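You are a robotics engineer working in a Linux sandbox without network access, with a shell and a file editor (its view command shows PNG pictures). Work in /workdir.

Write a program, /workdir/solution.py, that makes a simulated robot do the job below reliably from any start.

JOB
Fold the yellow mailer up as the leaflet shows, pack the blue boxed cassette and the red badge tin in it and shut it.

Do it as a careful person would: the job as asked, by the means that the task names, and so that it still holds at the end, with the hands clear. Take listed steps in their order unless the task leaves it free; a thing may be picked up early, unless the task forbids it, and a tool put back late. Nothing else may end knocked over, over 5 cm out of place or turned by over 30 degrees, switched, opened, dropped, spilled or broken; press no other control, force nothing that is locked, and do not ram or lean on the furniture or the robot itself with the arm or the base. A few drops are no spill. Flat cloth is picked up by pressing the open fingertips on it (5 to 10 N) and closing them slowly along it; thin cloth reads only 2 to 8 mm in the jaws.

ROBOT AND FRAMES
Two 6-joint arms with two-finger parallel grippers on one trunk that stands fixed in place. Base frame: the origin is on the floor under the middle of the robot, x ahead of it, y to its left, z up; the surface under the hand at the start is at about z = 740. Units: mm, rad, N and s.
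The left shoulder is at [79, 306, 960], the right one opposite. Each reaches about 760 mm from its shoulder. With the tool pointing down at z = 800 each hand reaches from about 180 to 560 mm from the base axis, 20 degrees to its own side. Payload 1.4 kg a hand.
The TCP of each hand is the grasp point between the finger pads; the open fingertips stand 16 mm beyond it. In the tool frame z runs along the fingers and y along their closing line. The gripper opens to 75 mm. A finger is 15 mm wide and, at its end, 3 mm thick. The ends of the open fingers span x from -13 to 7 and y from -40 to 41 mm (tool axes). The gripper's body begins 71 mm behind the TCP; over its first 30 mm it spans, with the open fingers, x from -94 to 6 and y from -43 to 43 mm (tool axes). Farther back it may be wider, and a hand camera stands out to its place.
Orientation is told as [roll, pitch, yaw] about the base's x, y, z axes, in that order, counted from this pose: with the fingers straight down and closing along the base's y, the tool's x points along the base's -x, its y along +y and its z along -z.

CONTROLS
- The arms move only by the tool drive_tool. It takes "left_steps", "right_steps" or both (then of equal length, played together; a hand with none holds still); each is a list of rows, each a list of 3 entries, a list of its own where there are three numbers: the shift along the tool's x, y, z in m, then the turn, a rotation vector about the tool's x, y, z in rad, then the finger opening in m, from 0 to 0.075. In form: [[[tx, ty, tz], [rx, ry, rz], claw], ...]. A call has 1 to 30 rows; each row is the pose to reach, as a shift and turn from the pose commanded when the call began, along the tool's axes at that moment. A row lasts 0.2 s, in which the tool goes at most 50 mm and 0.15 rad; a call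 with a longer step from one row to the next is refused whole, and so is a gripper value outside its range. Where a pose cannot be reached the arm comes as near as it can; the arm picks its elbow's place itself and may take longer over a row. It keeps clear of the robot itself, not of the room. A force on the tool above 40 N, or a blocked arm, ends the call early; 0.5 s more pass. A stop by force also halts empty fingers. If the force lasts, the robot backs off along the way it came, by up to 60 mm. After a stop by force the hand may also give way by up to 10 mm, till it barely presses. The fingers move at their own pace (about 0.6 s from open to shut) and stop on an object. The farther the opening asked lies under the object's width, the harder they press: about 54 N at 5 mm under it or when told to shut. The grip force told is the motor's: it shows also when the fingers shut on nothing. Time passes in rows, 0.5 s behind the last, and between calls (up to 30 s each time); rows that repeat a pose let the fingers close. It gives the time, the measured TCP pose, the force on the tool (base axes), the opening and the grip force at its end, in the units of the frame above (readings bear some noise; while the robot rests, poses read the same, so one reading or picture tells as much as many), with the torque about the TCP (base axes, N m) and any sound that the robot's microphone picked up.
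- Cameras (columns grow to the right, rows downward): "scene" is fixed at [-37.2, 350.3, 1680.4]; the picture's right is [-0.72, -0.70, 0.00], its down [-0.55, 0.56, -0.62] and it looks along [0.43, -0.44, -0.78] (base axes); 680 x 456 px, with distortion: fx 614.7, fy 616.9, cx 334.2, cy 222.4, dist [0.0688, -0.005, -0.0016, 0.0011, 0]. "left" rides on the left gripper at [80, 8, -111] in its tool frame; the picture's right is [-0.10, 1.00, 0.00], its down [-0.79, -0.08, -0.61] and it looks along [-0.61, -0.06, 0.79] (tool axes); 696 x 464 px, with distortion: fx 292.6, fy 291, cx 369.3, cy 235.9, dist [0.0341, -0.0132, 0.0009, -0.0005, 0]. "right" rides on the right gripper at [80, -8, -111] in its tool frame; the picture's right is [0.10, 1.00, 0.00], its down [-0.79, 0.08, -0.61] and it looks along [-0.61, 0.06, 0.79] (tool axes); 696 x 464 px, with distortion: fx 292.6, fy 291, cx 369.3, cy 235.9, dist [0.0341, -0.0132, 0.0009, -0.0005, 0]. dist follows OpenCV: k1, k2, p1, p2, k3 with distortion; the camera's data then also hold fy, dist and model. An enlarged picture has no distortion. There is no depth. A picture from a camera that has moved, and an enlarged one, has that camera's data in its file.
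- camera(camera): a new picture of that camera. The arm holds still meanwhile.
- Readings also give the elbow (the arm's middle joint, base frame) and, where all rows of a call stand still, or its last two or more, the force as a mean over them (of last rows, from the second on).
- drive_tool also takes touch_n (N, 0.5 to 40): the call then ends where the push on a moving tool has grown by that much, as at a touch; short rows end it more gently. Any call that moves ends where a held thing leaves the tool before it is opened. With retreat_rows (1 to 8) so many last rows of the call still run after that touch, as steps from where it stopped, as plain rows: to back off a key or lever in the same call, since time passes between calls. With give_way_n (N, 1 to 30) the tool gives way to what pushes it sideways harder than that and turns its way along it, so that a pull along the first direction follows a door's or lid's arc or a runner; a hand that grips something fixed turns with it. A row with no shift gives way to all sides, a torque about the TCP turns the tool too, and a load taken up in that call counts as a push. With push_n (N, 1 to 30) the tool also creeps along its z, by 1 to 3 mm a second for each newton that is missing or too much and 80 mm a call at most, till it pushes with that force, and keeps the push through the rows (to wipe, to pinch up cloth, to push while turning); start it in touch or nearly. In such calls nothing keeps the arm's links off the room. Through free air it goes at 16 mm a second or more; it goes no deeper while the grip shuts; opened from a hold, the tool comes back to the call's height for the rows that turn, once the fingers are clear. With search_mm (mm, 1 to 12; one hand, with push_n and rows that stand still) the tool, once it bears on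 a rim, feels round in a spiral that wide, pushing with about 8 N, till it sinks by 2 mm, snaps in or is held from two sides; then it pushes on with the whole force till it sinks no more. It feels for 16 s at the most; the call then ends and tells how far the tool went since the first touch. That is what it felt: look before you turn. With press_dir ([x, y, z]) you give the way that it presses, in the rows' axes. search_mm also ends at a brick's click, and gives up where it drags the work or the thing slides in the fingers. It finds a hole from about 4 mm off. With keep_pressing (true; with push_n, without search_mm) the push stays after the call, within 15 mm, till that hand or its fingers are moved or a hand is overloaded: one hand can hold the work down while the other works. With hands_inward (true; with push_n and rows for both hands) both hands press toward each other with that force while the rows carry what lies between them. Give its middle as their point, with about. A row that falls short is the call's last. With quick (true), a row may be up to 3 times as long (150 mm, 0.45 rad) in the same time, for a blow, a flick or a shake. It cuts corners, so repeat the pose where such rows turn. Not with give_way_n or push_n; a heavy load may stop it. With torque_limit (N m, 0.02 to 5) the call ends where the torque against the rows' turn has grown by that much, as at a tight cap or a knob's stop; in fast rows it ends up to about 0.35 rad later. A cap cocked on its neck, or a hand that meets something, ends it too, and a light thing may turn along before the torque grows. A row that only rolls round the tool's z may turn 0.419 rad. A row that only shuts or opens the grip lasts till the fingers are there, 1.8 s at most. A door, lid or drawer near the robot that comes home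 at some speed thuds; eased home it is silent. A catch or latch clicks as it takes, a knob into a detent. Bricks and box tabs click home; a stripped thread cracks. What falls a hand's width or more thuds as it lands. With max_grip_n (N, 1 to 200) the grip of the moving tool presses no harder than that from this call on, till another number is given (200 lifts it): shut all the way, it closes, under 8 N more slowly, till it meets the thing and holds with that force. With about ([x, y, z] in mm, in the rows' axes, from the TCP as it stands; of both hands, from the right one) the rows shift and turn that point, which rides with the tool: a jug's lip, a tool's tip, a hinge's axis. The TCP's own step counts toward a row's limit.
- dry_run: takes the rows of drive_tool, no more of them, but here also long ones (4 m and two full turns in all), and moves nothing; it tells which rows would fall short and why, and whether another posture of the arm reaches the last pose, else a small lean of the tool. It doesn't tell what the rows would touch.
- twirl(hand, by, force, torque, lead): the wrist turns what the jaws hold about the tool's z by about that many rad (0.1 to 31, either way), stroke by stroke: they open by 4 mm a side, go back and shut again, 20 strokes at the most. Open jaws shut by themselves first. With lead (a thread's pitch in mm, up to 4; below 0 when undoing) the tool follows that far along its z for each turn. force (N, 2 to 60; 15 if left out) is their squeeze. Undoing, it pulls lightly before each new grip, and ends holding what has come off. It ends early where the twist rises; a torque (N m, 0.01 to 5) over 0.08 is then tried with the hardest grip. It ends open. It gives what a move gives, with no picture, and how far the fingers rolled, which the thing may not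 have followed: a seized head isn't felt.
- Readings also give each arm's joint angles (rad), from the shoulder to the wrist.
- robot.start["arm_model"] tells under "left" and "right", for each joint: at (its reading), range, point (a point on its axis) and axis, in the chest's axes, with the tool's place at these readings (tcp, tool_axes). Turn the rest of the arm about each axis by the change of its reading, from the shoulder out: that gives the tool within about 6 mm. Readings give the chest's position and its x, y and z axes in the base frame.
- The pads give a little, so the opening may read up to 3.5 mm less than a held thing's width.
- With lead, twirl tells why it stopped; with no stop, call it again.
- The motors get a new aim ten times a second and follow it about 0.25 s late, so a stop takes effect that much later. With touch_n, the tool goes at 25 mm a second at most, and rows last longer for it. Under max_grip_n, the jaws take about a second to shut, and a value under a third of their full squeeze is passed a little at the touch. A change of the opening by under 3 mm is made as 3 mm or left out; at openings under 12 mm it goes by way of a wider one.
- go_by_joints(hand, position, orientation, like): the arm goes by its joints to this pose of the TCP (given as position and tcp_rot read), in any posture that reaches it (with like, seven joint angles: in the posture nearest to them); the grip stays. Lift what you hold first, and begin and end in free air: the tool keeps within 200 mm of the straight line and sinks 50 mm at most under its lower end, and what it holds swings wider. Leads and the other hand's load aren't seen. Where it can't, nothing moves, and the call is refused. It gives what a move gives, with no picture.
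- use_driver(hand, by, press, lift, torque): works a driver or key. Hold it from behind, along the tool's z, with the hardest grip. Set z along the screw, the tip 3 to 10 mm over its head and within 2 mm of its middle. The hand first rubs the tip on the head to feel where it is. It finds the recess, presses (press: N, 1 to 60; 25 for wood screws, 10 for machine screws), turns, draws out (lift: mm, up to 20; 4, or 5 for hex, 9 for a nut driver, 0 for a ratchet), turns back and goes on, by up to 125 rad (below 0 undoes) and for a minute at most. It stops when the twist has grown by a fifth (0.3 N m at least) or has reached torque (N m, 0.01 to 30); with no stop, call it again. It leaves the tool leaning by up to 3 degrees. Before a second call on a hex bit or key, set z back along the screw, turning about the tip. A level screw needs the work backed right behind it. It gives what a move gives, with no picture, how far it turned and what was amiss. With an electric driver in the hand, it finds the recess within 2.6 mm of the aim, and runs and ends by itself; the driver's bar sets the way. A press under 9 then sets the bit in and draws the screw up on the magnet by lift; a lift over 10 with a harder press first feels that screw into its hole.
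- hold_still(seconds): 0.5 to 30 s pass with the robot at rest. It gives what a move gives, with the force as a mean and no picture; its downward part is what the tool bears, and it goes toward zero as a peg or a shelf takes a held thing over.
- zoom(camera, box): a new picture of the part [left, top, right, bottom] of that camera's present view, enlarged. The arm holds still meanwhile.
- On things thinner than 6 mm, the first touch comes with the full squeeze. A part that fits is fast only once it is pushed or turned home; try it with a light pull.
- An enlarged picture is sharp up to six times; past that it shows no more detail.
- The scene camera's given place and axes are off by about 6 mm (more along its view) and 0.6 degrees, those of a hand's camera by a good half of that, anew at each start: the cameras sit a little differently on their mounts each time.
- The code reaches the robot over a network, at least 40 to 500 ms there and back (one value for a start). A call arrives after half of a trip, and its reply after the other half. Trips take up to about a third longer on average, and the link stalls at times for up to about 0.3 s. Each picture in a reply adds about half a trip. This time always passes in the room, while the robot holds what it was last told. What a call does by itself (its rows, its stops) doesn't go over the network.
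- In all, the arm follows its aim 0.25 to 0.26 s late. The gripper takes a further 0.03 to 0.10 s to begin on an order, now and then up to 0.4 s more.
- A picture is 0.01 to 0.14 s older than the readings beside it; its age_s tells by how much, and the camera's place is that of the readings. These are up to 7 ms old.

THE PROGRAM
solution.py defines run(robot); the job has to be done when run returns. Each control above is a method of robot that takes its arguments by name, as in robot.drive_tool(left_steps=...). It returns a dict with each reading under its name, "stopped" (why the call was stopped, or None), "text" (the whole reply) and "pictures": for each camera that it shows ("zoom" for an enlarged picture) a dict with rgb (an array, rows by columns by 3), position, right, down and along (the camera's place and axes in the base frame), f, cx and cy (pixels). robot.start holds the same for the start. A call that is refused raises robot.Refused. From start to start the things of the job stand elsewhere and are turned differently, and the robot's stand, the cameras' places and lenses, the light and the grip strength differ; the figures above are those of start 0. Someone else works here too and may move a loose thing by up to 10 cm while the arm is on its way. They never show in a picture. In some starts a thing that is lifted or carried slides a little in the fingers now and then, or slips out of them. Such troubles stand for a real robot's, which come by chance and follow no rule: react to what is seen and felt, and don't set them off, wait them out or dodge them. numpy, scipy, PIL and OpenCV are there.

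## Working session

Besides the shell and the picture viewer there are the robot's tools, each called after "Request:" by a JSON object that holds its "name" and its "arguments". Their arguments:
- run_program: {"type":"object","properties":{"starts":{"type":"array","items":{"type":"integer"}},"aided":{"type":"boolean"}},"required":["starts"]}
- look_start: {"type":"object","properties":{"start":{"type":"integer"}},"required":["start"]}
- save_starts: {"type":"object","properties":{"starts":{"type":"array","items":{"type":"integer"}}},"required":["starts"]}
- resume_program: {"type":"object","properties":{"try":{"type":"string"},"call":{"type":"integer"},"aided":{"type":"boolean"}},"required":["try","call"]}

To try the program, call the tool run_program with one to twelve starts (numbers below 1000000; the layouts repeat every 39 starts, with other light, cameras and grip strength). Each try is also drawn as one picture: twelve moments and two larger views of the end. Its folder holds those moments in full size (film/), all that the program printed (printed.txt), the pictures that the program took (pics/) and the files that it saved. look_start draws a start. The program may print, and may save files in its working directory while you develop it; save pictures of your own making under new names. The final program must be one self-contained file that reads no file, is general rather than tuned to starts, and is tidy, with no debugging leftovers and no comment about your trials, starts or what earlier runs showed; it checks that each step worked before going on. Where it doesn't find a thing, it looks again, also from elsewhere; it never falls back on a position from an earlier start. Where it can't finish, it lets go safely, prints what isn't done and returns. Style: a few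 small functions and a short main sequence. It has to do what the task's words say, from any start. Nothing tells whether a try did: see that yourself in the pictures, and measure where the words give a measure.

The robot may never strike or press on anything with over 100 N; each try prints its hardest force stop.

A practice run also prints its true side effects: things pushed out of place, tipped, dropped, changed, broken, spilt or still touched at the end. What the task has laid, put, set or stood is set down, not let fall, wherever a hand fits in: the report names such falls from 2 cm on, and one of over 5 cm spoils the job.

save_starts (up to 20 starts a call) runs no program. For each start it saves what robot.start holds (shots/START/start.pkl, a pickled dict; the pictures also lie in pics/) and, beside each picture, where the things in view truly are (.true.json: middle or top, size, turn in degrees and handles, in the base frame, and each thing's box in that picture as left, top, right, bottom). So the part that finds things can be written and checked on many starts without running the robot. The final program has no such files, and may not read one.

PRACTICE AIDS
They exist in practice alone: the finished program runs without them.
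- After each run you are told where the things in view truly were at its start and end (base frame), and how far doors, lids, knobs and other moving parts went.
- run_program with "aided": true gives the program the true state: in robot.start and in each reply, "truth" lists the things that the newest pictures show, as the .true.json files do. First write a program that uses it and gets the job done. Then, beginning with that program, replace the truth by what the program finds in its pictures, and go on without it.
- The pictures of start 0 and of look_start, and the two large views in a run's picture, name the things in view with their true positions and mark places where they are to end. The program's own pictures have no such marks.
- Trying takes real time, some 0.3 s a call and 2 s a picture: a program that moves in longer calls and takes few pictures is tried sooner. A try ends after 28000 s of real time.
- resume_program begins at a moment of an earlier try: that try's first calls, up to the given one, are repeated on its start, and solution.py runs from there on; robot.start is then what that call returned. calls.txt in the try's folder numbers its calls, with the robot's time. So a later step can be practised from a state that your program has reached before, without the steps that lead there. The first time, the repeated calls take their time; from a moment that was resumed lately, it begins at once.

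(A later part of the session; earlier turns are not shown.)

```bash
cd /workdir; cat dev/d_fold.py
```

```text
# ---------------------------------------------------------------- basic handling

REACH_OF_TIP = 4.5
PIVOT, CORNER_PIVOT = (0, 45, 0), (55, -10, 0)


def behind(radius, angle):
    """Where a fingertip is, seen along a crease, that holds a panel at this angle."""
    return polar(radius, angle) + polar(REACH_OF_TIP, angle - 90)


def stand_back(rig, *hands, out=180, height=160):
    """Takes hands to where they are out of the way and see the mailer."""
    spot = shift(*rig.world.box()[:3, 3])
    rig.swing(**{h: (pose_at(spot, h, (-40, out, height), lean=30, pitch=height / 4 - 35), 75) for h in hands})


def survey(rig, *cameras, moved=(5, 5, 2)):
    """Looks at the mailer, which may have moved by about so much (mm, mm, degrees)."""
    rig.world.doubt(np.arange(3), moved)
    if not rig.look(*cameras):
        raise Failed('the mailer does not look as it should')


def raised(hand, pose, height):
    """A pose above another. The higher it is, the more it leans toward the shoulder: the wrist needs that."""
    tip = carry(pose, (0, 0, TIP))
    axis = np.cross(Z, (60, 300 * SIDE[hand], 0) - tip)
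    return shift(z=height) @ turn(unit(axis), height * np.interp(np.linalg.norm(axis), (250, 350), (0, 0.14)), tip) @ pose


def come_down(rig, hand, pose, opening, height=90):
    """Brings a hand from above to just over a pose."""
    rig.swing(**{hand: (raised(hand, pose, height), opening)})
    rig.move(speed=30, rest=2, **{hand: shift(z=8) @ pose})
    rig.settle(hand, shift(z=8) @ pose)


def bear_down(rig, hand, force, **options):
    """Presses the fingertips on flat card, which also tells their true height."""
    rig.press(hand, force, **options)
    rig.world.touched(hand, rig.joints[hand], rig.gaps[hand], TABLE + 2 * HALF_CARD - force / 20)


def hold_down(rig, hand, pose, opening, force=22, height=90):
    come_down(rig, hand, pose, opening, height)
    bear_down(rig, hand, force, keep_pressing=True)


def let_up(rig, *hands, height=100):
    rig.move(speed=35, rest=1, **{h: raised(h, rig.aim(h), height) for h in hands})
    for hand in hands:
        rig.rebase(hand)


def follow(rig, move, *hands):
    """Takes note of a move of the mailer and looks where it has got to."""
    box = move @ rig.world.box()
    rig.world.doubt(np.arange(3), (12, 12, 6), (*box[:2, 3], rotvec(box)[2]))
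    stand_back(rig, *hands)
    survey(rig, *hands)


def touching(hand, point, back=0):
    """The pose with the fingertips at a point, as upright as the reach allows or, to push outward, tilted back."""
    lean = np.interp(-SIDE[hand] * point[1], (-100, 180), (12 * back, 34))
    pitch = np.interp(point[0], (310, 370, 600), (10 * back, 30 * back, 32))
    return pose_at(shift(*point), hand, (0, 0, 0), lean=lean, pitch=pitch)


def shove(rig, hand, force, points, back=0):
    """Slides pressed fingertips through points, and then eases their sideways pull."""
    aim = carry(rig.aim(hand), (1.5, 0, TIP))
    for point in [*points, points[-1], points[-1]]:
        to_go = (point - rig.tip(hand)) * (1, 1, 0)
        if np.linalg.norm(to_go) > 6:
            aim = np.maximum(aim + to_go, (300, -600, 0))
            rig.press(hand, force, touching(hand, aim, back), rest=1, speed=20)
    rig.press(hand, 6, touching(hand, np.r_[rig.tip(hand)[:2], aim[2]], back), rest=1, keep_pressing=hand == 'left')


def plan_turn(box, pivot, by):
    """Where on the blank's rim the right fingertip turns it farthest about the pivot, and by how much."""
    rim = (EDGE_BEYOND < 0) & (EDGE_OWNER > 0)
    points = carry(box, EDGE_POINTS[rim] + 4 * EDGE_NORMALS[rim]) - HALF_CARD * Z
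    radii = np.linalg.norm(points - pivot, axis=1)
    outward = (points - pivot) / radii[:, None]
    ways = np.sign(by) * np.cross(Z, outward)
    squareness = -np.sum(ways * (EDGE_NORMALS[rim] @ box[:3, :3].T), 1)

    def on_card(ahead, out):
        return panel_at(carry(inv(box), points + ahead * ways + out * outward)) >= 0
    usable = (radii > 110) & (squareness > 0.33)
    for out in (-8, 0, 8):
        usable &= ~on_card(-14, out) & np.any([on_card(ahead, out) for ahead in (8, 16, 24, 32, 40)], 0)
    angles = np.linspace(0, by, 19)
    x, y, _ = np.array([carry(turn(Z, a, pivot), points) for a in angles]).T
    within = (x > max(310, pivot[0] - 90)) & (y < pivot[1] - 55) & (np.hypot(x - 60, y + 300) < 560)
    steps = within.cumprod(1).sum(1) * usable
    best = np.argmax((steps - 1).clip(0) * (radii + 300) * squareness)
    if steps[best] < 2:
        raise Failed('no edge of the blank can be pushed')
    return points[best], radii[best], angles[steps[best] - 1]


def turn_blank(rig, by):
    """Turns the flat blank about the left fingertips by pushing on its rim with the right ones."""
    pivot = rig.tip('left')
    point, radius, by = plan_turn(rig.world.box(), pivot, by)

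    def place(angle, lead):
        return carry(turn(Z, angle + np.sign(by) * np.degrees(lead / radius), pivot), point)
    come_down(rig, 'right', touching('right', place(0, -14), by > 0), 0, 70)
    rig.press('right', 6)
    rig.world.touched('right', rig.joints['right'], 0, TABLE - 0.3)
    trace('turn', by, 'at', carry(inv(rig.world.box()), point))
    shove(rig, 'right', 6, [place(a, 9) for a in np.linspace(0, by, 2 + int(abs(by) / 18))[1:]], by > 0)
    let_up(rig, 'right', height=70)
    return turn(Z, by, pivot)


def drag_blank(rig, by):
    shove(rig, 'left', 10, [rig.tip('left') + by + 5 * unit(by)])
    return shift(*by)


def slide_blank(rig, goal):
    """Brings the flat blank to a place: the left hand drags it and is the pivot about which the right turns it."""
    holding = False
    for _ in range(14):
        now = rig.world.box()
        by = rotvec(goal @ inv(now))[2]
        pivot = carry(now, CORNER_PIVOT if -180 < by < -105 else PIVOT)
        off = carry(goal, PIVOT) - pivot
        if np.linalg.norm(off) < 18 and abs(by) < 7:
            return let_up(rig, 'left') if holding else None
        if not holding or np.linalg.norm((rig.tip('left') - pivot)[:2]) > 40:
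            let_up(rig, 'left', height=50) if holding else stand_back(rig, 'right')
            hold_down(rig, 'left', touching('left', pivot), 0, 7, 50 if holding else 90)
            survey(rig, 'right')
            holding = True
        else:
            follow(rig, drag_blank(rig, off) if np.linalg.norm(off) >= 18 else turn_blank(rig, by), 'right')
    raise Failed('the blank does not follow the fingers')


def is_at(rig, goal, within=(20, 8)):
    return all(np.less(apart(rig.world.box(), goal), within))


def turn_box(rig, goal):
    """Takes the mailer by its upright front wall to a new place."""
    if is_at(rig, goal):
        return
    now, tilt = rig.world.box(), 90 - rig.world.angle('front')
    out, height = polar(42, 90 - tilt)
    grip = pose_at(now @ turn(Z, 180), 'right', (-35, -54 - out, height), lean=-tilt)
    stand_back(rig, 'left', out=350)
    come_down(rig, 'right', grip, 40, 200)
    rig.move(rest=6, max_grip_n=30, right=(grip, 0))
    by, middle = rotvec(goal @ inv(now))[2], now[:3, 3]
    moves = [shift(*(goal[:3, 3] - middle) * part + 2 * Z) @ turn(Z, by * part, middle) for part in np.linspace(0, 1, 7)]
    rig.move(speed=15, rest=1, right=[m @ grip for m in moves] + [goal @ inv(now) @ grip])
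    rig.move(rest=3, right=(rig.aim('right'), 40))
    rig.move(right=raised('right', rig.aim('right'), 100))
    follow(rig, goal @ inv(now), *HANDS)
    if not is_at(rig, goal, (30, 10)):
        raise Failed('the mailer slipped from the fingers')


def pinch_up(rig, name, ahead, roll=50):
    """Gives a flat flap a first bend: one fingertip presses inside its crease, the other lifts its edge."""
    hand, world = 'right', rig.world
    _, crease, axis, outline = PANELS[name]
    outward = np.cross(Z, axis)
    width = (outline @ outward[:2]).max() - crease @ outward

    def pinch(angle, opening):
        spot = rig.spot()
        inside = carry(inv(spot) @ world.box(), crease - 8 * outward)[1] * SIDE[hand]
        return pose_at(spot, hand, (ahead, inside, HALF_CARD), lean=-np.sign(inside) * angle,
                       finger=-np.sign(inside) * opening / 2)
    rig.swing(**{hand: (raised(hand, pinch(-2.4, 75), 60), 75)})
    survey(rig, hand, moved=(2, 2, 0.5))
    come_down(rig, hand, pinch(-2.4, 75), 75, 25)
    lag = rig.aim(hand) @ inv(pinch(-2.4, 75))
    rig.press(hand, 20, rest=8)
    rig.move(rest=8, max_grip_n=14, **{hand: (lag @ pinch(-2.4, width + 8), width - 12)})
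    rig.press(hand, 20, [lag @ pinch(a, width + 8) for a in (-1.8, -1.2, -0.6, 0, 0.5, 1, 2, 3, 5, 8)], rest=0)
    rig.press(hand, 20, [lag @ pinch(a, width + 6) for a in np.linspace(14, roll, 7)], rest=0)
    rig.move(rest=3, **{hand: (shift(z=10) @ lag @ pinch(roll, 75), 75)})
    rig.move(**{hand: [shift(z=45) @ lag @ pinch(roll / 2, 75), raised(hand, lag @ pinch(0, 75), 80)]})
    rig.rebase(hand)
    world.expect(name, max(20, world.angle(name)), 10)
    survey(rig, hand)


def lift_flaps(rig, goal, flaps):
    """With the blank at a place, gives flaps (name: how far ahead they are pinched) a first bend."""
    for name, ahead in flaps.items():
        for _ in range(5):
            if rig.world.angle(name) > 18:
                break
            if not is_at(rig, goal, (30, 10)):
                slide_blank(rig, goal)
            stand_back(rig, 'left', out=400 if ('inner', 1) in flaps else 300)
            pinch_up(rig, name, ahead)
        if rig.world.angle(name) <= 18:
            raise Failed('a flap does not come up')


# ---------------------------------------------------------------- front and back walls

def bend_wall(rig, name, hand, angle):
    """Pushes the front or the back wall over to an angle while the other hand holds the base down."""
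    world, holder = rig.world, OTHER[hand]
    stand_back(rig, *HANDS, height=160 if name == 'back' else 240)
    if name == 'back':
        hold_down(rig, holder, pose_at(rig.spot(), holder, (-30, 18, 0), lean=25), 0, 18)
    else:
        come_down(rig, holder, pose_at(rig.spot(), holder, (-30, -12, 30)), 0, 210)
        rig.move(rest=1, **{holder: pose_at(rig.spot(), holder, (-30, 15, 8))})
        bear_down(rig, holder, 18, keep_pressing=True)
    survey(rig, hand, moved=(8, 8, 2))
    spot, now = rig.spot(), world.angle(name)

    def tip(place):
        return pose_at(spot, hand, (-30, 54 + place[0], place[1]), lean=50)

    def push(*places, speed=14):
        rig.move(speed=speed, rest=1, **{hand: [tip(p) for p in places]})

    def begin_at(place):
        rig.swing(**{hand: (raised(hand, tip(np.add(place, (20, 0))), 50), 0)})
        rig.move(**{hand: tip(place)})
        rig.settle(hand, tip(place))
    if name == 'front':
        begin_at((72, 11) if now < 45 else behind(50, now - 25))
        push((50, 11) if now < 45 else behind(50, now), behind(48, max(now, 40)))
    else:
        begin_at((235, 9))
        if now < 20:
            arc = [polar(r, a) for r, a in ((178, 32), (176, 50), (173, 70), (170, 95))]
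            push((205, 9), (198, 45), (172, 50), *arc)
            push(*arc[::-1], (200, 70), (200, 14), speed=30)
        push((100, 14), behind(50, 35), behind(50, 60))
    push(*[behind(50, a) for a in np.linspace(80, angle, 6)])
    rig.settle(hand, tip(behind(50, angle)), gain=1)
    rig.wait(20)
    watch(rig, 'bent', hand)
    push(*[behind(50, a) for a in np.linspace(angle, 65, 6)[1:]], (90, 50), speed=20)
    world.expect(name, 0.67 * angle - 12, 6)
    for side in (1, -1):
        world.expect((name + ' ear', side), -15, 12)
    if name == 'back':
        world.expect('lid', -12, 10)
        world.doubt(2 + NAMES.index('tuck'), 8)
    else:
        rig.move(**{holder: pose_at(spot, holder, (-30, -12, 40))})
    let_up(rig, holder, height=100 if name == 'back' else 200)
    stand_back(rig, *HANDS, height=240)
    survey(rig, *HANDS)


def set_crease(rig, name, bend, angle, least, aim):
    """Bends a crease further and further till it stays beyond the least angle by itself."""
    for _ in range(3):
        if rig.world.angle(name) > least:
            return
        bend(angle)
        if rig.world.angle(name) > 45:
            angle = min(angle + (aim - rig.world.angle(name)) / 0.7, 172)
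    if rig.world.angle(name) <= least:
        raise Failed('a crease springs back')


def raise_wall(rig, name, hand):
    set_crease(rig, name, lambda angle: bend_wall(rig, name, hand, angle), 152, 79, 86)


# ---------------------------------------------------------------- ears and side walls

MAILER_SIDE = {'left': -1, 'right': 1}


def hold_base(rig, hand):
    hold_down(rig, hand, pose_at(rig.spot(), hand, (-20, 8, 0), lean=25, pitch=15), 0, 18, 100)


def release_base(rig, hand):
    let_up(rig, hand, height=100)
    rig.move(speed=40, **{hand: shift(y=130 * SIDE[hand]) @ rig.aim(hand)})
    stand_back(rig, hand)


def bend_ear(rig, hand, wall, angle):
    """Turns an ear in to an angle with the closed fingers."""
    spot, end = rig.spot(), 1 if wall == 'back' else -1
    name = (wall + ' ear', MAILER_SIDE[hand])

    def tip(radius, turned, height=20):
        out, inward = behind(radius, turned)
        swung = np.interp(turned, (70, 135), (0, 1)) * (end > 0)
        return pose_at(spot, hand, (end * (56 - inward), 80 + out, height), lean=47 - 3 * swung,
                       pitch=22 * (end > 0) * (1 - swung), yaw=-50 * swung)
    first = rig.world.angle(name) - 35
    rig.swing(**{hand: (shift(y=SIDE[hand] * 70) @ tip(45, first, 70), 0)})
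    rig.move(**{hand: tip(45, first, 11)})
    rig.move(speed=12, rest=1, **{hand: [tip(np.interp(a, (20, 70), (42, 38)), a, np.interp(a, (20, 70), (11, 20)))
                                         for a in np.linspace(first + 20, angle, 9)]})
    rig.settle(hand, tip(38, angle), gain=1)
    rig.wait(12)
    watch(rig, 'bent', hand)
    rig.move(speed=14, **{hand: [tip(34, 135, 24), tip(30, 110, 32), tip(30, 85, 40), tip(30, 60, 48),
                                 shift(y=SIDE[hand] * 60) @ tip(45, 50, 80)]})
    rig.world.expect(name, 0.63 * angle - 10, 12)
    rig.world.doubt(2 + NAMES.index(wall), 3)
    stand_back(rig, hand)
    survey(rig, hand, moved=(3, 3, 2))


def fold_ears(rig, hand):
    ears = {wall: (wall + ' ear', MAILER_SIDE[hand]) for wall in ('front', 'back')}
    if min(map(rig.world.angle, ears.values())) > 62:
        return
    hold_base(rig, OTHER[hand])
    survey(rig, hand)
    for wall, name in ears.items():
        set_crease(rig, name, lambda angle: bend_ear(rig, hand, wall, angle), 155, 62, 85)
    release_base(rig, OTHER[hand])


def hold_ears(rig, hand):
    """Nips the ears of one side and slides down them, which draws the back and the front wall upright."""
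    starts = [pose_at(rig.spot(), hand, (ahead, 80, height), pitch=22) for ahead, height in ((18, 22), (-14, 18), (0, 14))]
    come_down(rig, hand, shift(z=-8) @ starts[0], 60, 110)
    lag = rig.aim(hand) @ inv(starts[0])
    for k, start in enumerate(starts):
        if k:
            rig.move(rest=2, **{hand: (rig.aim(hand), 24)})
            rig.move(speed=12, rest=1, **{hand: lag @ start})
        rig.move(rest=7, max_grip_n=15, **{hand: (lag @ start, 0)})
        rig.move(speed=4, rest=2, **{hand: shift(z=TABLE - 4 - carry(start, (0, 0, TIP))[2]) @ lag @ start})
    rig.press(hand, 15, keep_pressing=True)
    watch(rig, 'nipped', hand)
    for name in ('front', 'back', ('front ear', MAILER_SIDE[hand]), ('back ear', MAILER_SIDE[hand])):
        rig.world.expect(name, 89, 5)
    survey(rig, OTHER[hand], moved=(5, 5, 2))


# The inner fingertip's distance from the middle and its height; the hand's lean, pitch and opening.
LIFT = [(220, 9, 45, 8, 0), (176, 9, 50, 8, 0), (166, 30, 48, 8, 0), (146, 53, 45, 15, 0), (122, 70, 45, 22, 38),
        (90, 78, 45, 25, 38), (57, 72, 45, 25, 39)]
ROLL = [(57, 47, 45, 25, 39), (55, 32, 30, 25, 34), (53, 16, 14, 25, 33), (52, 0, 2, 25, 33),
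        (69, 11, 0, 25, 16), (76, 8, 0, 25, 8.5), (76, -2, 0, 25, 8.5)]


def roll_side(rig, hand, loosen=False):
    """Lifts a side strip and rolls it over the ears: the inner finger folds, the outer one backs the wall."""
    spot, side, holder = rig.spot(), MAILER_SIDE[hand], OTHER[hand]
    lift, roll = ([(pose_at(spot, hand, (-2, out, height), lean=lean, pitch=pitch, finger=-opening / 2), opening)
                   for out, height, lean, pitch, opening in rows] for rows in (LIFT, ROLL))
    rig.swing(**{hand: (raised(hand, lift[0][0], 80), 0)})
    rig.move(**{hand: lift[0]})
    rig.settle(hand, lift[0][0])
    rig.move(speed=10, **{hand: lift[1:4]})
    rig.move(speed=8, rest=1, **{hand: lift[4:]})
    watch(rig, 'up', hand)
    for name, angle in (('outer', 55), ('top', 32), ('inner', 65)):
        rig.world.expect((name, side), angle, 15)
    if loosen:
        rig.press(holder, 15, (rig.aim(holder), 16), rest=4, keep_pressing=True)
    rig.move(speed=6, rest=1, **{hand: roll[0]})
    rig.press(hand, 12, rest=59)
    watch(rig, 'creased', hand)
    rig.rebase(hand)
    rig.clicks = 0
    rig.move(speed=6, rest=1, **{hand: roll[1:4]})
    rig.move(speed=2, rest=6, max_grip_n=200, **{hand: roll[4:]})
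    watch(rig, 'squeezed', hand)
    if rig.gaps[hand] > 11:
        raise Failed('the inner wall does not come down')
    wall = rig.tip(hand)
    rig.move(rest=3, **{hand: (rig.aim(hand), 30)})
    press_home(rig, hand, shift(*wall[:2], TABLE + 66) @ frame(spot[:3, :3]))
    rig.world.lock('front', 'back', *[(name, side) for name in ('outer', 'top', 'inner', 'front ear', 'back ear')])
    let_up(rig, hand, height=50)
    stand_back(rig, hand)
    survey(rig, hand, moved=(4, 4, 2))


def press_home(rig, hand, top):
    """Presses on the top of a rolled wall till both of its tabs have clicked into their slots."""
    for ahead in (0, -26, 22):
        pose = pose_at(top, hand, (ahead, 0, 0), pitch=25)
        rig.move(rest=3, **{hand: [shift(z=22) @ pose, (shift(z=22) @ pose, 0)]})
        rig.move(rest=1, **{hand: shift(z=6) @ pose})
        rig.settle(hand, shift(z=6) @ pose, within=1.5)
        rig.press(hand, 20, rest=10)
        watch(rig, f'pressed {rig.clicks}', hand)
        if rig.clicks >= 2:
            return
        let_up(rig, hand, height=22)
    raise Failed('the tabs do not click into their slots')


def hold_wall(rig, hand, ahead=-24, height=22):
    """Holds the box by a finished side wall."""
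    come_down(rig, hand, pose_at(rig.spot(), hand, (ahead, 80, height), pitch=28), 32, 97 - height)
    rig.move(rest=6, max_grip_n=40, **{hand: (rig.aim(hand), 0)})
    if not 5 < rig.gaps[hand] < 14:
        raise Failed('the fingers missed the wall')
    rig.press(hand, 10, keep_pressing=True)
    survey(rig, OTHER[hand], moved=(4, 4, 2))


def release_wall(rig, hand):
    rig.move(rest=3, **{hand: (rig.aim(hand), 32)})
    let_up(rig, hand, height=75)
    stand_back(rig, hand)


def roll_right(rig):
    if ('inner', 1) not in rig.world.locked:
        hold_ears(rig, 'left')
        roll_side(rig, 'right', loosen=True)
        let_up(rig, 'left', height=100)
        stand_back(rig, 'left')


def roll_left(rig):
    if ('inner', -1) not in rig.world.locked:
        hold_wall(rig, 'right')
        roll_side(rig, 'left')
        release_wall(rig, 'right')
```

```bash
cd /workdir; cat dev/e_pack.py; cat dev/f_main.py
```

```text
# ---------------------------------------------------------------- tin and cassette

PICKER = {'cassette': 'left', 'tin': 'right'}
FLOOR = TABLE + 2 * HALF_CARD


def aside(rig, hand):
    """A pose that leaves all the room in front of the robot to the other arm."""
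    return pose_at(shift(330, 0, TABLE), hand, (0, 370, 170), lean=10, pitch=10), 75


def seek(rig, name):
    """Finds the tin or the cassette from close above it, if need be after looking from elsewhere."""
    hand = PICKER[name]
    rig.swing(**{OTHER[hand]: aside(rig, OTHER[hand])})
    lookouts = [(x, SIDE[hand] * y) for y in (300, 470, 170) for x in (340, 470)]
    last = rig.places.get(name)
    for _ in range(12):
        x, y = lookouts.pop(0) if last is None else last[:2, 3]
        rig.swing(**{hand: (raised(hand, pose_at(shift(max(x - 25, 300), y, TABLE), hand, (0, 0, 0)), 135), 75)})
        overlap, posture, last = find_thing(rig.world, rig.view(hand), name)
        trace('seek', name, round(overlap, 2), posture, None if last is None else (last[:2, 3], rotvec(last)[2:]), truly(name))
        if overlap > 0.7 and np.linalg.norm(last[:2, 3] - (x, y)) < 40:
            rig.places[name] = last
            return posture, last
        if overlap < 0.3:
            last = None
            if not lookouts:
                break
    raise Failed(f'the {name} is not to be seen')


def take(rig, name, grip, width):
    """Shuts the fingers from above on the tin or the cassette; grip gives the pose for the place where it is."""
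    hand = PICKER[name]
    for _ in range(3):
        posture, place = seek(rig, name)
        come_down(rig, hand, shift(z=22) @ grip(place), 75, 55)
        overlap, _, there = find_thing(rig.world, rig.view(hand), name)
        trace('closer', name, round(overlap, 2), None if there is None else (there[:2, 3], rotvec(there)[2:]), truly(name))
        if overlap > 0.3 and apart(there, place)[0] < 18:
            break
        let_up(rig, hand, height=55)
    rig.move(speed=12, rest=1, **{hand: shift(z=-30) @ rig.aim(hand)})
    rig.settle(hand, grip(place))
    rig.move(rest=8, max_grip_n=25, **{hand: (rig.aim(hand), 0)})
    watch(rig, 'grasped', hand)
    if abs(rig.gaps[hand] - width) > 4:
        raise Failed(f'the fingers missed the {name}')
    rig.carrying = name
    return grip(place)


def is_packed(rig, name, height):
    """Looks from above whether the tin or the cassette lies flat in the box."""
    hand = PICKER[name]
    rig.swing(**{hand: (pose_at(rig.spot(), hand, (-22, 10, 125), lean=-12 * SIDE[hand], yaw=90), 75)})
    overlap, posture, place = find_thing(rig.world, rig.view(hand), name, height)
    trace('packed?', name, round(overlap, 2), posture, None if place is None else (place[:2, 3], rotvec(place)[2:]), truly(name))
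    rig.move(**{hand: shift(y=110 * SIDE[hand]) @ rig.aim(hand)})
    stand_back(rig, hand)
    survey(rig, hand)
    return overlap > 0.45 and posture == 'flat' and all(abs(carry(inv(rig.world.box()), place[:3, 3]))[:2] < (60, 40))


def tin_grip(place, yaw=50):
    return pose_at(place, 'right', (0, 0, 5), yaw=yaw)


def park_tin(rig, beyond):
    """Moves the tin to the right where it takes up room that the folding needs."""
    if seek(rig, 'tin')[1][1, 3] < beyond + 15:
        return
    take(rig, 'tin', tin_grip, 49)
    start, move = rig.aim('right'), shift(y=beyond - rig.places['tin'][1, 3])
    rig.move(speed=15, rest=1, right=[shift(z=10) @ start, shift(z=10) @ move @ start, move @ start])
    rig.carrying, rig.places['tin'] = None, move @ rig.places['tin']
    rig.move(rest=3, right=(move @ start, 75))
    rig.move(right=shift(z=80) @ move @ start)
    if seek(rig, 'tin')[1][1, 3] > beyond + 20:
        raise Failed('the tin slipped from the fingers')


def carry_box(rig, goal):
    """Takes the box by its right wall to a new place."""
    if is_at(rig, goal, (14, 6)):
        return
    hold_wall(rig, 'right')
    rig.swing(left=aside(rig, 'left'))
    rig.rebase('right')
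    move, grip = goal @ inv(rig.world.box()), rig.aim('right')
    rig.move(speed=15, rest=1, right=[shift(z=5) @ grip, shift(z=5) @ move @ grip, shift(z=-2) @ move @ grip])
    rig.move(rest=3, right=(rig.aim('right'), 32))
    rig.move(right=raised('right', rig.aim('right'), 75))
    follow(rig, move, *HANDS)
    if not is_at(rig, goal, (22, 8)):
        raise Failed('the box slipped from the fingers')


def pack_cassette(rig):
    """Stands the cassette on its edge at the back wall and lets it down flat along the front finger."""
    hand = 'left'
    if rig.places['cassette'] is None and is_packed(rig, 'cassette', FLOOR):
        return
    grip, spot = take(rig, 'cassette', lambda place: pose_at(place, hand, (0, 0, 54), yaw=90), 16), rig.spot()
    rig.places['cassette'] = None

    def standing(ahead, height, tilt):
        return spot @ shift(ahead, 0, height) @ turn(Y, -tilt) @ pose_at(np.eye(4), hand, (0, 0, 46), yaw=90)

    def letting(ahead, height, tilt, opening):
        return pose_at(spot, hand, (ahead, 0, height), lean=-tilt, yaw=90, finger=-opening / 2), opening
    rig.move(speed=15, left=[shift(z=30) @ grip, raised(hand, grip, 75), standing(5, 78, 12)])
    rig.settle(hand, standing(5, 78, 12))
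    rig.move(speed=10, rest=1, left=[standing(22, 40, 20), standing(34, 14, 25), standing(42, 10, 25)])
    rig.press(hand, 4, rest=6)
    watch(rig, 'stood', hand)
    rig.rebase(hand)
    rig.carrying = None
    rig.move(speed=4, rest=1, left=[letting(13, 42, 25, 20), letting(-2, 33, 18, 40), letting(-18, 26, 10, 48),
                                    letting(-33, 24, 2, 50)])
    rig.move(left=[letting(-26, 70, 5, 50), letting(-36, 110, 12, 50)])
    if not is_packed(rig, 'cassette', FLOOR):
        raise Failed('the cassette does not lie flat in the box')


def pack_tin(rig):
    hand = 'right'
    if rig.places['tin'] is None and is_packed(rig, 'tin', FLOOR + 17):
        return
    grip, rig.places['tin'] = take(rig, 'tin', tin_grip, 49), None
    goal = tin_grip(rig.spot() @ shift(3, 0, HALF_CARD + 17), 90)
    rig.move(speed=20, right=[shift(z=30) @ grip, raised(hand, grip, 80), shift(-5, 0, 62) @ goal])
    rig.settle(hand, shift(-5, 0, 62) @ goal)
    rig.move(speed=10, rest=1, right=shift(z=6) @ goal)
    rig.press(hand, 4, rest=6)
    watch(rig, 'stood', hand)
    rig.carrying = None
    rig.move(rest=4, right=(rig.aim(hand), 62))
    let_up(rig, hand, height=80)
    if not is_packed(rig, 'tin', FLOOR + 17):
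        raise Failed('the tin is not in the box')


# ---------------------------------------------------------------- the lid

CUP = 45


def lid_spot(rig):
    """Like spot, but on the lid's crease with z along the lid."""
    return rig.world.panels()['lid'] @ shift(y=114.8) @ turn(X, -90) @ turn(Z, 90)


def wing_pose(spot, hand, out, forward, opening, turned=0):
    """The pose with the front fingertip so far out from a wing's crease and in front of the lid."""
    swung = turn(Z, SIDE[hand] * turned, (0, 72 * SIDE[hand], 0))
    return pose_at(spot @ swung, hand, (-forward, 72 + out, 52), yaw=90, pitch=65, finger=-opening / 2), opening


def twist_wing(rig, hand):
    """Gives a wing its first bend between both fingers, so that the loose lid is not pushed away."""
    spot = lid_spot(rig)
    rig.swing(**{hand: wing_pose(spot, hand, 85, 25, 50)})
    rig.move(speed=15, rest=1, **{hand: wing_pose(spot, hand, 14, 25, 50)})
    rig.move(rest=4, **{hand: wing_pose(spot, hand, 14, 3, 6)})
    rig.move(speed=8, rest=15, **{hand: [wing_pose(spot, hand, 14, 3, 6, a) for a in np.linspace(15, 100, 7)]})
    watch(rig, 'twisted', hand)
    rig.move(speed=12, **{hand: [wing_pose(spot, hand, 18, 12, 30, 75), wing_pose(spot, hand, 25, 20, 45, 45),
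                                 wing_pose(spot, hand, 85, 20, 45, 35)]})
    rig.world.expect(('wing', MAILER_SIDE[hand]), 45, 10)
    rig.world.doubt(2 + NAMES.index('lid'), 4)
    stand_back(rig, hand)
    survey(rig, hand, moved=(3, 3, 1))


def squeeze_wing(rig, hand, gap):
    """Pushes a wing round with the front finger and squeezes it against the lid, which the other finger backs."""
    spot, name = lid_spot(rig), ('wing', MAILER_SIDE[hand])

    def holding(radius, angle):
        out, forward = behind(radius, angle)
        return wing_pose(spot, hand, out, forward, max(forward, 0) + 16)
    first = rig.world.angle(name) - 25
    rig.swing(**{hand: holding(85, min(first, 25))})
    rig.move(speed=15, **{hand: holding(42, first)})
    rig.settle(hand, holding(42, first)[0])
    rig.move(speed=8, rest=1, **{hand: [holding(np.interp(a, (30, 90), (42, 36)), a) for a in np.linspace(first, 135, 8)[1:]]})
    rig.settle(hand, holding(36, 135)[0], gain=1)
    lag = rig.aim(hand) @ inv(holding(36, 135)[0])
    rig.move(speed=5, rest=6, max_grip_n=30, **{hand: (lag @ wing_pose(spot, hand, -33, gap - 1.5, gap)[0], gap)})
    rig.wait(10)
    watch(rig, 'squeezed', hand)
    rig.move(speed=10, **{hand: [holding(36, a) for a in (135, 110, 85)] + [wing_pose(spot, hand, 90, 36, 56)]})
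    rig.world.expect(name, 98, 8)
    rig.world.doubt(2 + NAMES.index('lid'), 8)
    stand_back(rig, hand)
    survey(rig, hand, moved=(4, 4, 2))


def fold_wing(rig, hand):
    name = ('wing', MAILER_SIDE[hand])
    if rig.world.angle(name) > 88:
        return
    hold_wall(rig, OTHER[hand], -34, 36)
    for _ in range(3):
        if rig.world.angle(name) < 25:
            twist_wing(rig, hand)
    set_crease(rig, name, lambda angle: squeeze_wing(rig, hand, 3 + 33 * np.sin(np.radians(angle))), 164, 88, 98)
    release_wall(rig, OTHER[hand])


def back_up(rig, hand):
    """Sets the closed fingertips behind the back wall, under the open lid."""
    def tip(ahead, out, height, tilt=22):
        place = rig.spot() @ shift(ahead, SIDE[hand] * out, height) @ turn(Y, tilt) @ turn(X, -58 * SIDE[hand])
        return pose_at(place, hand, (0, 0, 0), yaw=35)
    rig.swing(**{hand: (tip(60, 160, 100, 0), 0)})
    rig.move(**{hand: [tip(75, 120, 35, 12), tip(75, 70, 24), tip(75, 33, 24)]})
    rig.settle(hand, tip(75, 33, 24))
    rig.move(speed=8, rest=2, **{hand: shift(x=-20) @ rig.aim(hand)})


def on_lid(lid, along, off=0):
    """A point by the lid, seen from the side: ahead of the box's middle, and up."""
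    return (54, 60.8) + polar(along, 90 + lid) + polar(off, lid)


def cupping(spot, point, tilt, yaw, opening, finger=-0.5):
    """The left hand's pose with its front fingertip at a point, tilted toward the robot."""
    place = spot @ shift(point[0], -18, point[1]) @ turn(Y, -tilt) @ turn(X, -14)
    return pose_at(place, 'left', (0, 0, 0), yaw=yaw, finger=finger * opening), opening


def guiding(spot, lid, tuck, tilt, yaw, opening):
    """The pose that holds lid and tuck flap at these angles.

    At first the front finger's slope bears on the flap's rim; later its tip is on the flap and the other on the lid.
    """
    slope, crease = lid + tuck, on_lid(lid, 104.7)
    if slope < 100:
        point = crease + polar(55.7, 90 + slope) - polar(11, 90 + max(slope, 72)) + polar(1.4, slope) + polar(6, tilt)
    else:
        along = (CUP * np.cos(np.radians(max(lid - tilt, 0))) - 2) / np.sin(np.radians(tuck))
        point = crease + polar(1.4, slope) + polar(along, 90 + slope)
    return cupping(spot, point, tilt, yaw, opening)


def tuck_in(rig):
    """Folds the tuck flap and brings lid and flap down between the left fingers, while the right ones back the box."""
    back_up(rig, 'right')
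    survey(rig, 'left', moved=(5, 5, 3))
    backing = shift(*rig.tip('right') - carry(rig.aim('right'), (1.5, 0, TIP)) - X) @ rig.aim('right')
    spot, lid, tuck = rig.spot(), rig.world.angle('lid') + rig.world.angle('back') - 90, rig.world.angle('tuck')
    corners = np.array([(lid, tuck, 34, 128, 36), (lid, 92, 34, 128, 36), (-10, 102, 26, 112, 55), (8, 102, -2, 90, 72),
                        (22, 104, 0, 90, CUP), (45, 112, 12, 90, CUP), (68, 119, 18, 90, CUP)])
    corners[:, 0] = np.maximum(corners[:, 0], lid)
    path = np.concatenate([np.linspace(a, b, n + 1)[1:] for a, b, n in zip(corners, corners[1:], (5, 3, 3, 3, 4, 4))])
    first = guiding(spot, *corners[0])[0]
    rig.swing(left=(shift(-20, 15, 35) @ first, 36))
    rig.move(left=shift(z=15) @ first)
    rig.settle('left', shift(z=15) @ first)
    rig.world.expect('lid', 15, 15)
    rig.world.expect('tuck', 62, 10)
    rig.track([guiding(spot, *row) for row in path],
              [(shift(*np.interp(row[0], (-22, -5), (0, 1)) * np.array([0, 16, 28])) @ backing, 0) for row in path])
    watch(rig, 'cupped', 'left')


def shut_lid(rig):
    if rig.world.angle('lid') > 80:
        return
    stand_back(rig, *HANDS)
    survey(rig, *HANDS, moved=(3, 3, 1))
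    tuck_in(rig)
    spot = rig.spot()
    rig.move(speed=6, rest=1, left=[cupping(spot, on_lid(a, 62, 0), tilt, 90, 70, 0.5) for a, tilt in ((78, 6), (87, 0))])
    watch(rig, 'low', 'left')
    rig.press('left', 12, rest=50)
    watch(rig, 'shut', 'left')
    let_up(rig, 'left', height=60)
    backing = rig.aim('right')
    rig.move(right=[shift(20, -40, 0) @ backing, shift(10, -120, 30) @ turn(Y, -15, rig.tip('right')) @ backing])
    rig.world.expect('lid', 90, 6)
    rig.world.expect('tuck', 88, 6)
    stand_back(rig, *HANDS)
    rig.wait(5)
    survey(rig, *HANDS)
    if rig.world.angle('lid') <= 80:
        raise Failed('the lid does not stay shut')


# ---------------------------------------------------------------- the job

def find_mailer(rig):
    """Looks for the mailer with both hands, if need be from other places and all over the table."""
    rig.world.doubt(np.arange(3), (8, 8, 4))
    for out, height in ((180, 160), (260, 230), (130, 200)):
        stand_back(rig, *HANDS, out=out, height=height)
        views = [rig.view(hand) for hand in HANDS]
        if rig.world.locate(views):
            return
        rig.world.search(views + [rig.view('scene')], 200, 180)
        if rig.world.locate(views):
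            return
    raise Failed('the mailer is not to be seen')


def look_round(rig):
    """Finds the things, and learns the arms' errors by looking at the blank from several poses."""
    world, views = rig.world, [rig.view(camera, rig.robot.start) for camera in ('scene', *HANDS)]
    world.x[0] = 400
    world.search(views, 200, 180)
    if not world.locate(views):
        find_mailer(rig)
    for name in PICKER:
        overlap, _, place = max((find_thing(world, view, name) for view in views), key=lambda match: match[0])
        rig.places[name] = place if overlap > 0.3 else None
    for lean, yaw, out, height in ((0, 10, 130, 125), (25, 70, 140, 100), (-5, 0, 125, 90)):
        rig.swing(**{h: pose_at(shift(*world.box()[:3, 3]), h, (-20, out, height), lean=lean) @ turn(Z, SIDE[h] * yaw)
                     for h in HANDS})
        views = [rig.view(hand) for hand in HANDS]
        for view in views:
            world.fit_fingertips(view)
        if not world.locate(views):
            find_mailer(rig)
        trace('calibrated', world.x[19:31], world.x[31:43])


def make_room(rig):
    """Chooses where to work: on the table, within reach and clear of the cassette's stand."""
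    stand, tin = (seek(rig, name)[1][:2, 3] for name in PICKER)
    ahead = max(375, min(rig.world.x[0], tin[0]) - 25)
    middle, last = min(-110, stand[1] - 375), min(-55, stand[1] - 405)
    for name, (x, y, yaw) in {'strips': (ahead - 45, middle, -90), 'walls': (ahead, middle + 45, 180),
                              'sides': (min(ahead, 395), last, -90), 'packing': (385, min(0, stand[1] - 235), -90)}.items():
        rig.places[name] = shift(x, y, TABLE + HALF_CARD) @ turn(Z, yaw)
    park_tin(rig, min(middle - 300, last - 280))
    find_mailer(rig)


def let_go(rig):
    """Sets down what is carried, opens the fingers and draws both hands back."""
    rig.command = dict(rig.joints)
    carried, rig.carrying = rig.carrying, None
    if carried and rig.gaps[PICKER[carried]] > 10:
        hand = PICKER[carried]
        rig.move(speed=5, touch_n=6, **{hand: shift(z=TABLE - rig.tip(hand)[2]) @ rig.aim(hand)})
    for hand in HANDS:
        rig.move(rest=3, **{hand: (rig.aim(hand), min(rig.gaps[hand] + 14, 75) if rig.gaps[hand] > 1 else 0)})
        if rig.tip(hand)[2] < TABLE + 130:
            rig.move(speed=15, **{hand: between(raised(hand, rig.aim(hand), 100), rig.aim(hand) @ shift(z=-100), 0.5)})
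        rig.rebase(hand)


STEPS = [
    ('finding the things', look_round),
    ('making room', make_room),
    ('lifting the side strips', lambda rig: lift_flaps(rig, rig.places['strips'], {('inner', 1): 0, ('inner', -1): 0})),
    ('lifting the ends', lambda rig: lift_flaps(rig, rig.places['walls'], {'front': -35, 'tuck': -10})),
    ('raising the back wall', lambda rig: raise_wall(rig, 'back', 'right')),
    ('raising the front wall', lambda rig: raise_wall(rig, 'front', 'left')),
    ('turning the mailer', lambda rig: turn_box(rig, rig.places['sides'])),
    ('turning in the left ears', lambda rig: fold_ears(rig, 'left')),
    ('turning in the right ears', lambda rig: fold_ears(rig, 'right')),
    ('rolling the right wall', roll_right),
    ('rolling the left wall', roll_left),
    ('moving the box', lambda rig: carry_box(rig, rig.places['packing'])),
    ('packing the cassette', pack_cassette),
    ('packing the tin', pack_tin),
    ('bending the left wing', lambda rig: fold_wing(rig, 'left')),
    ('bending the right wing', lambda rig: fold_wing(rig, 'right')),
    ('shutting the lid', shut_lid)]


def attempt(rig, step):
    """Does a step, a few times over if it fails. Gives what went wrong last, or None."""
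    problem = None
    for _ in range(4):
        try:
            if problem:
                let_go(rig)
                find_mailer(rig)
            return step(rig)
        except (Failed, rig.robot.Refused) as error:
            problem = str(error)
            trace('PROBLEM', problem, where())
    return problem


def run(robot):
    rig = Rig(robot)
    for k, (name, step) in enumerate(STEPS):
        trace('STEP', name)
        problem = attempt(rig, step)
        if problem:
            attempt(rig, let_go)
            print(f'Stopped: {problem}. Not done:', ', '.join(name for name, _ in STEPS[k:]))
            return
```

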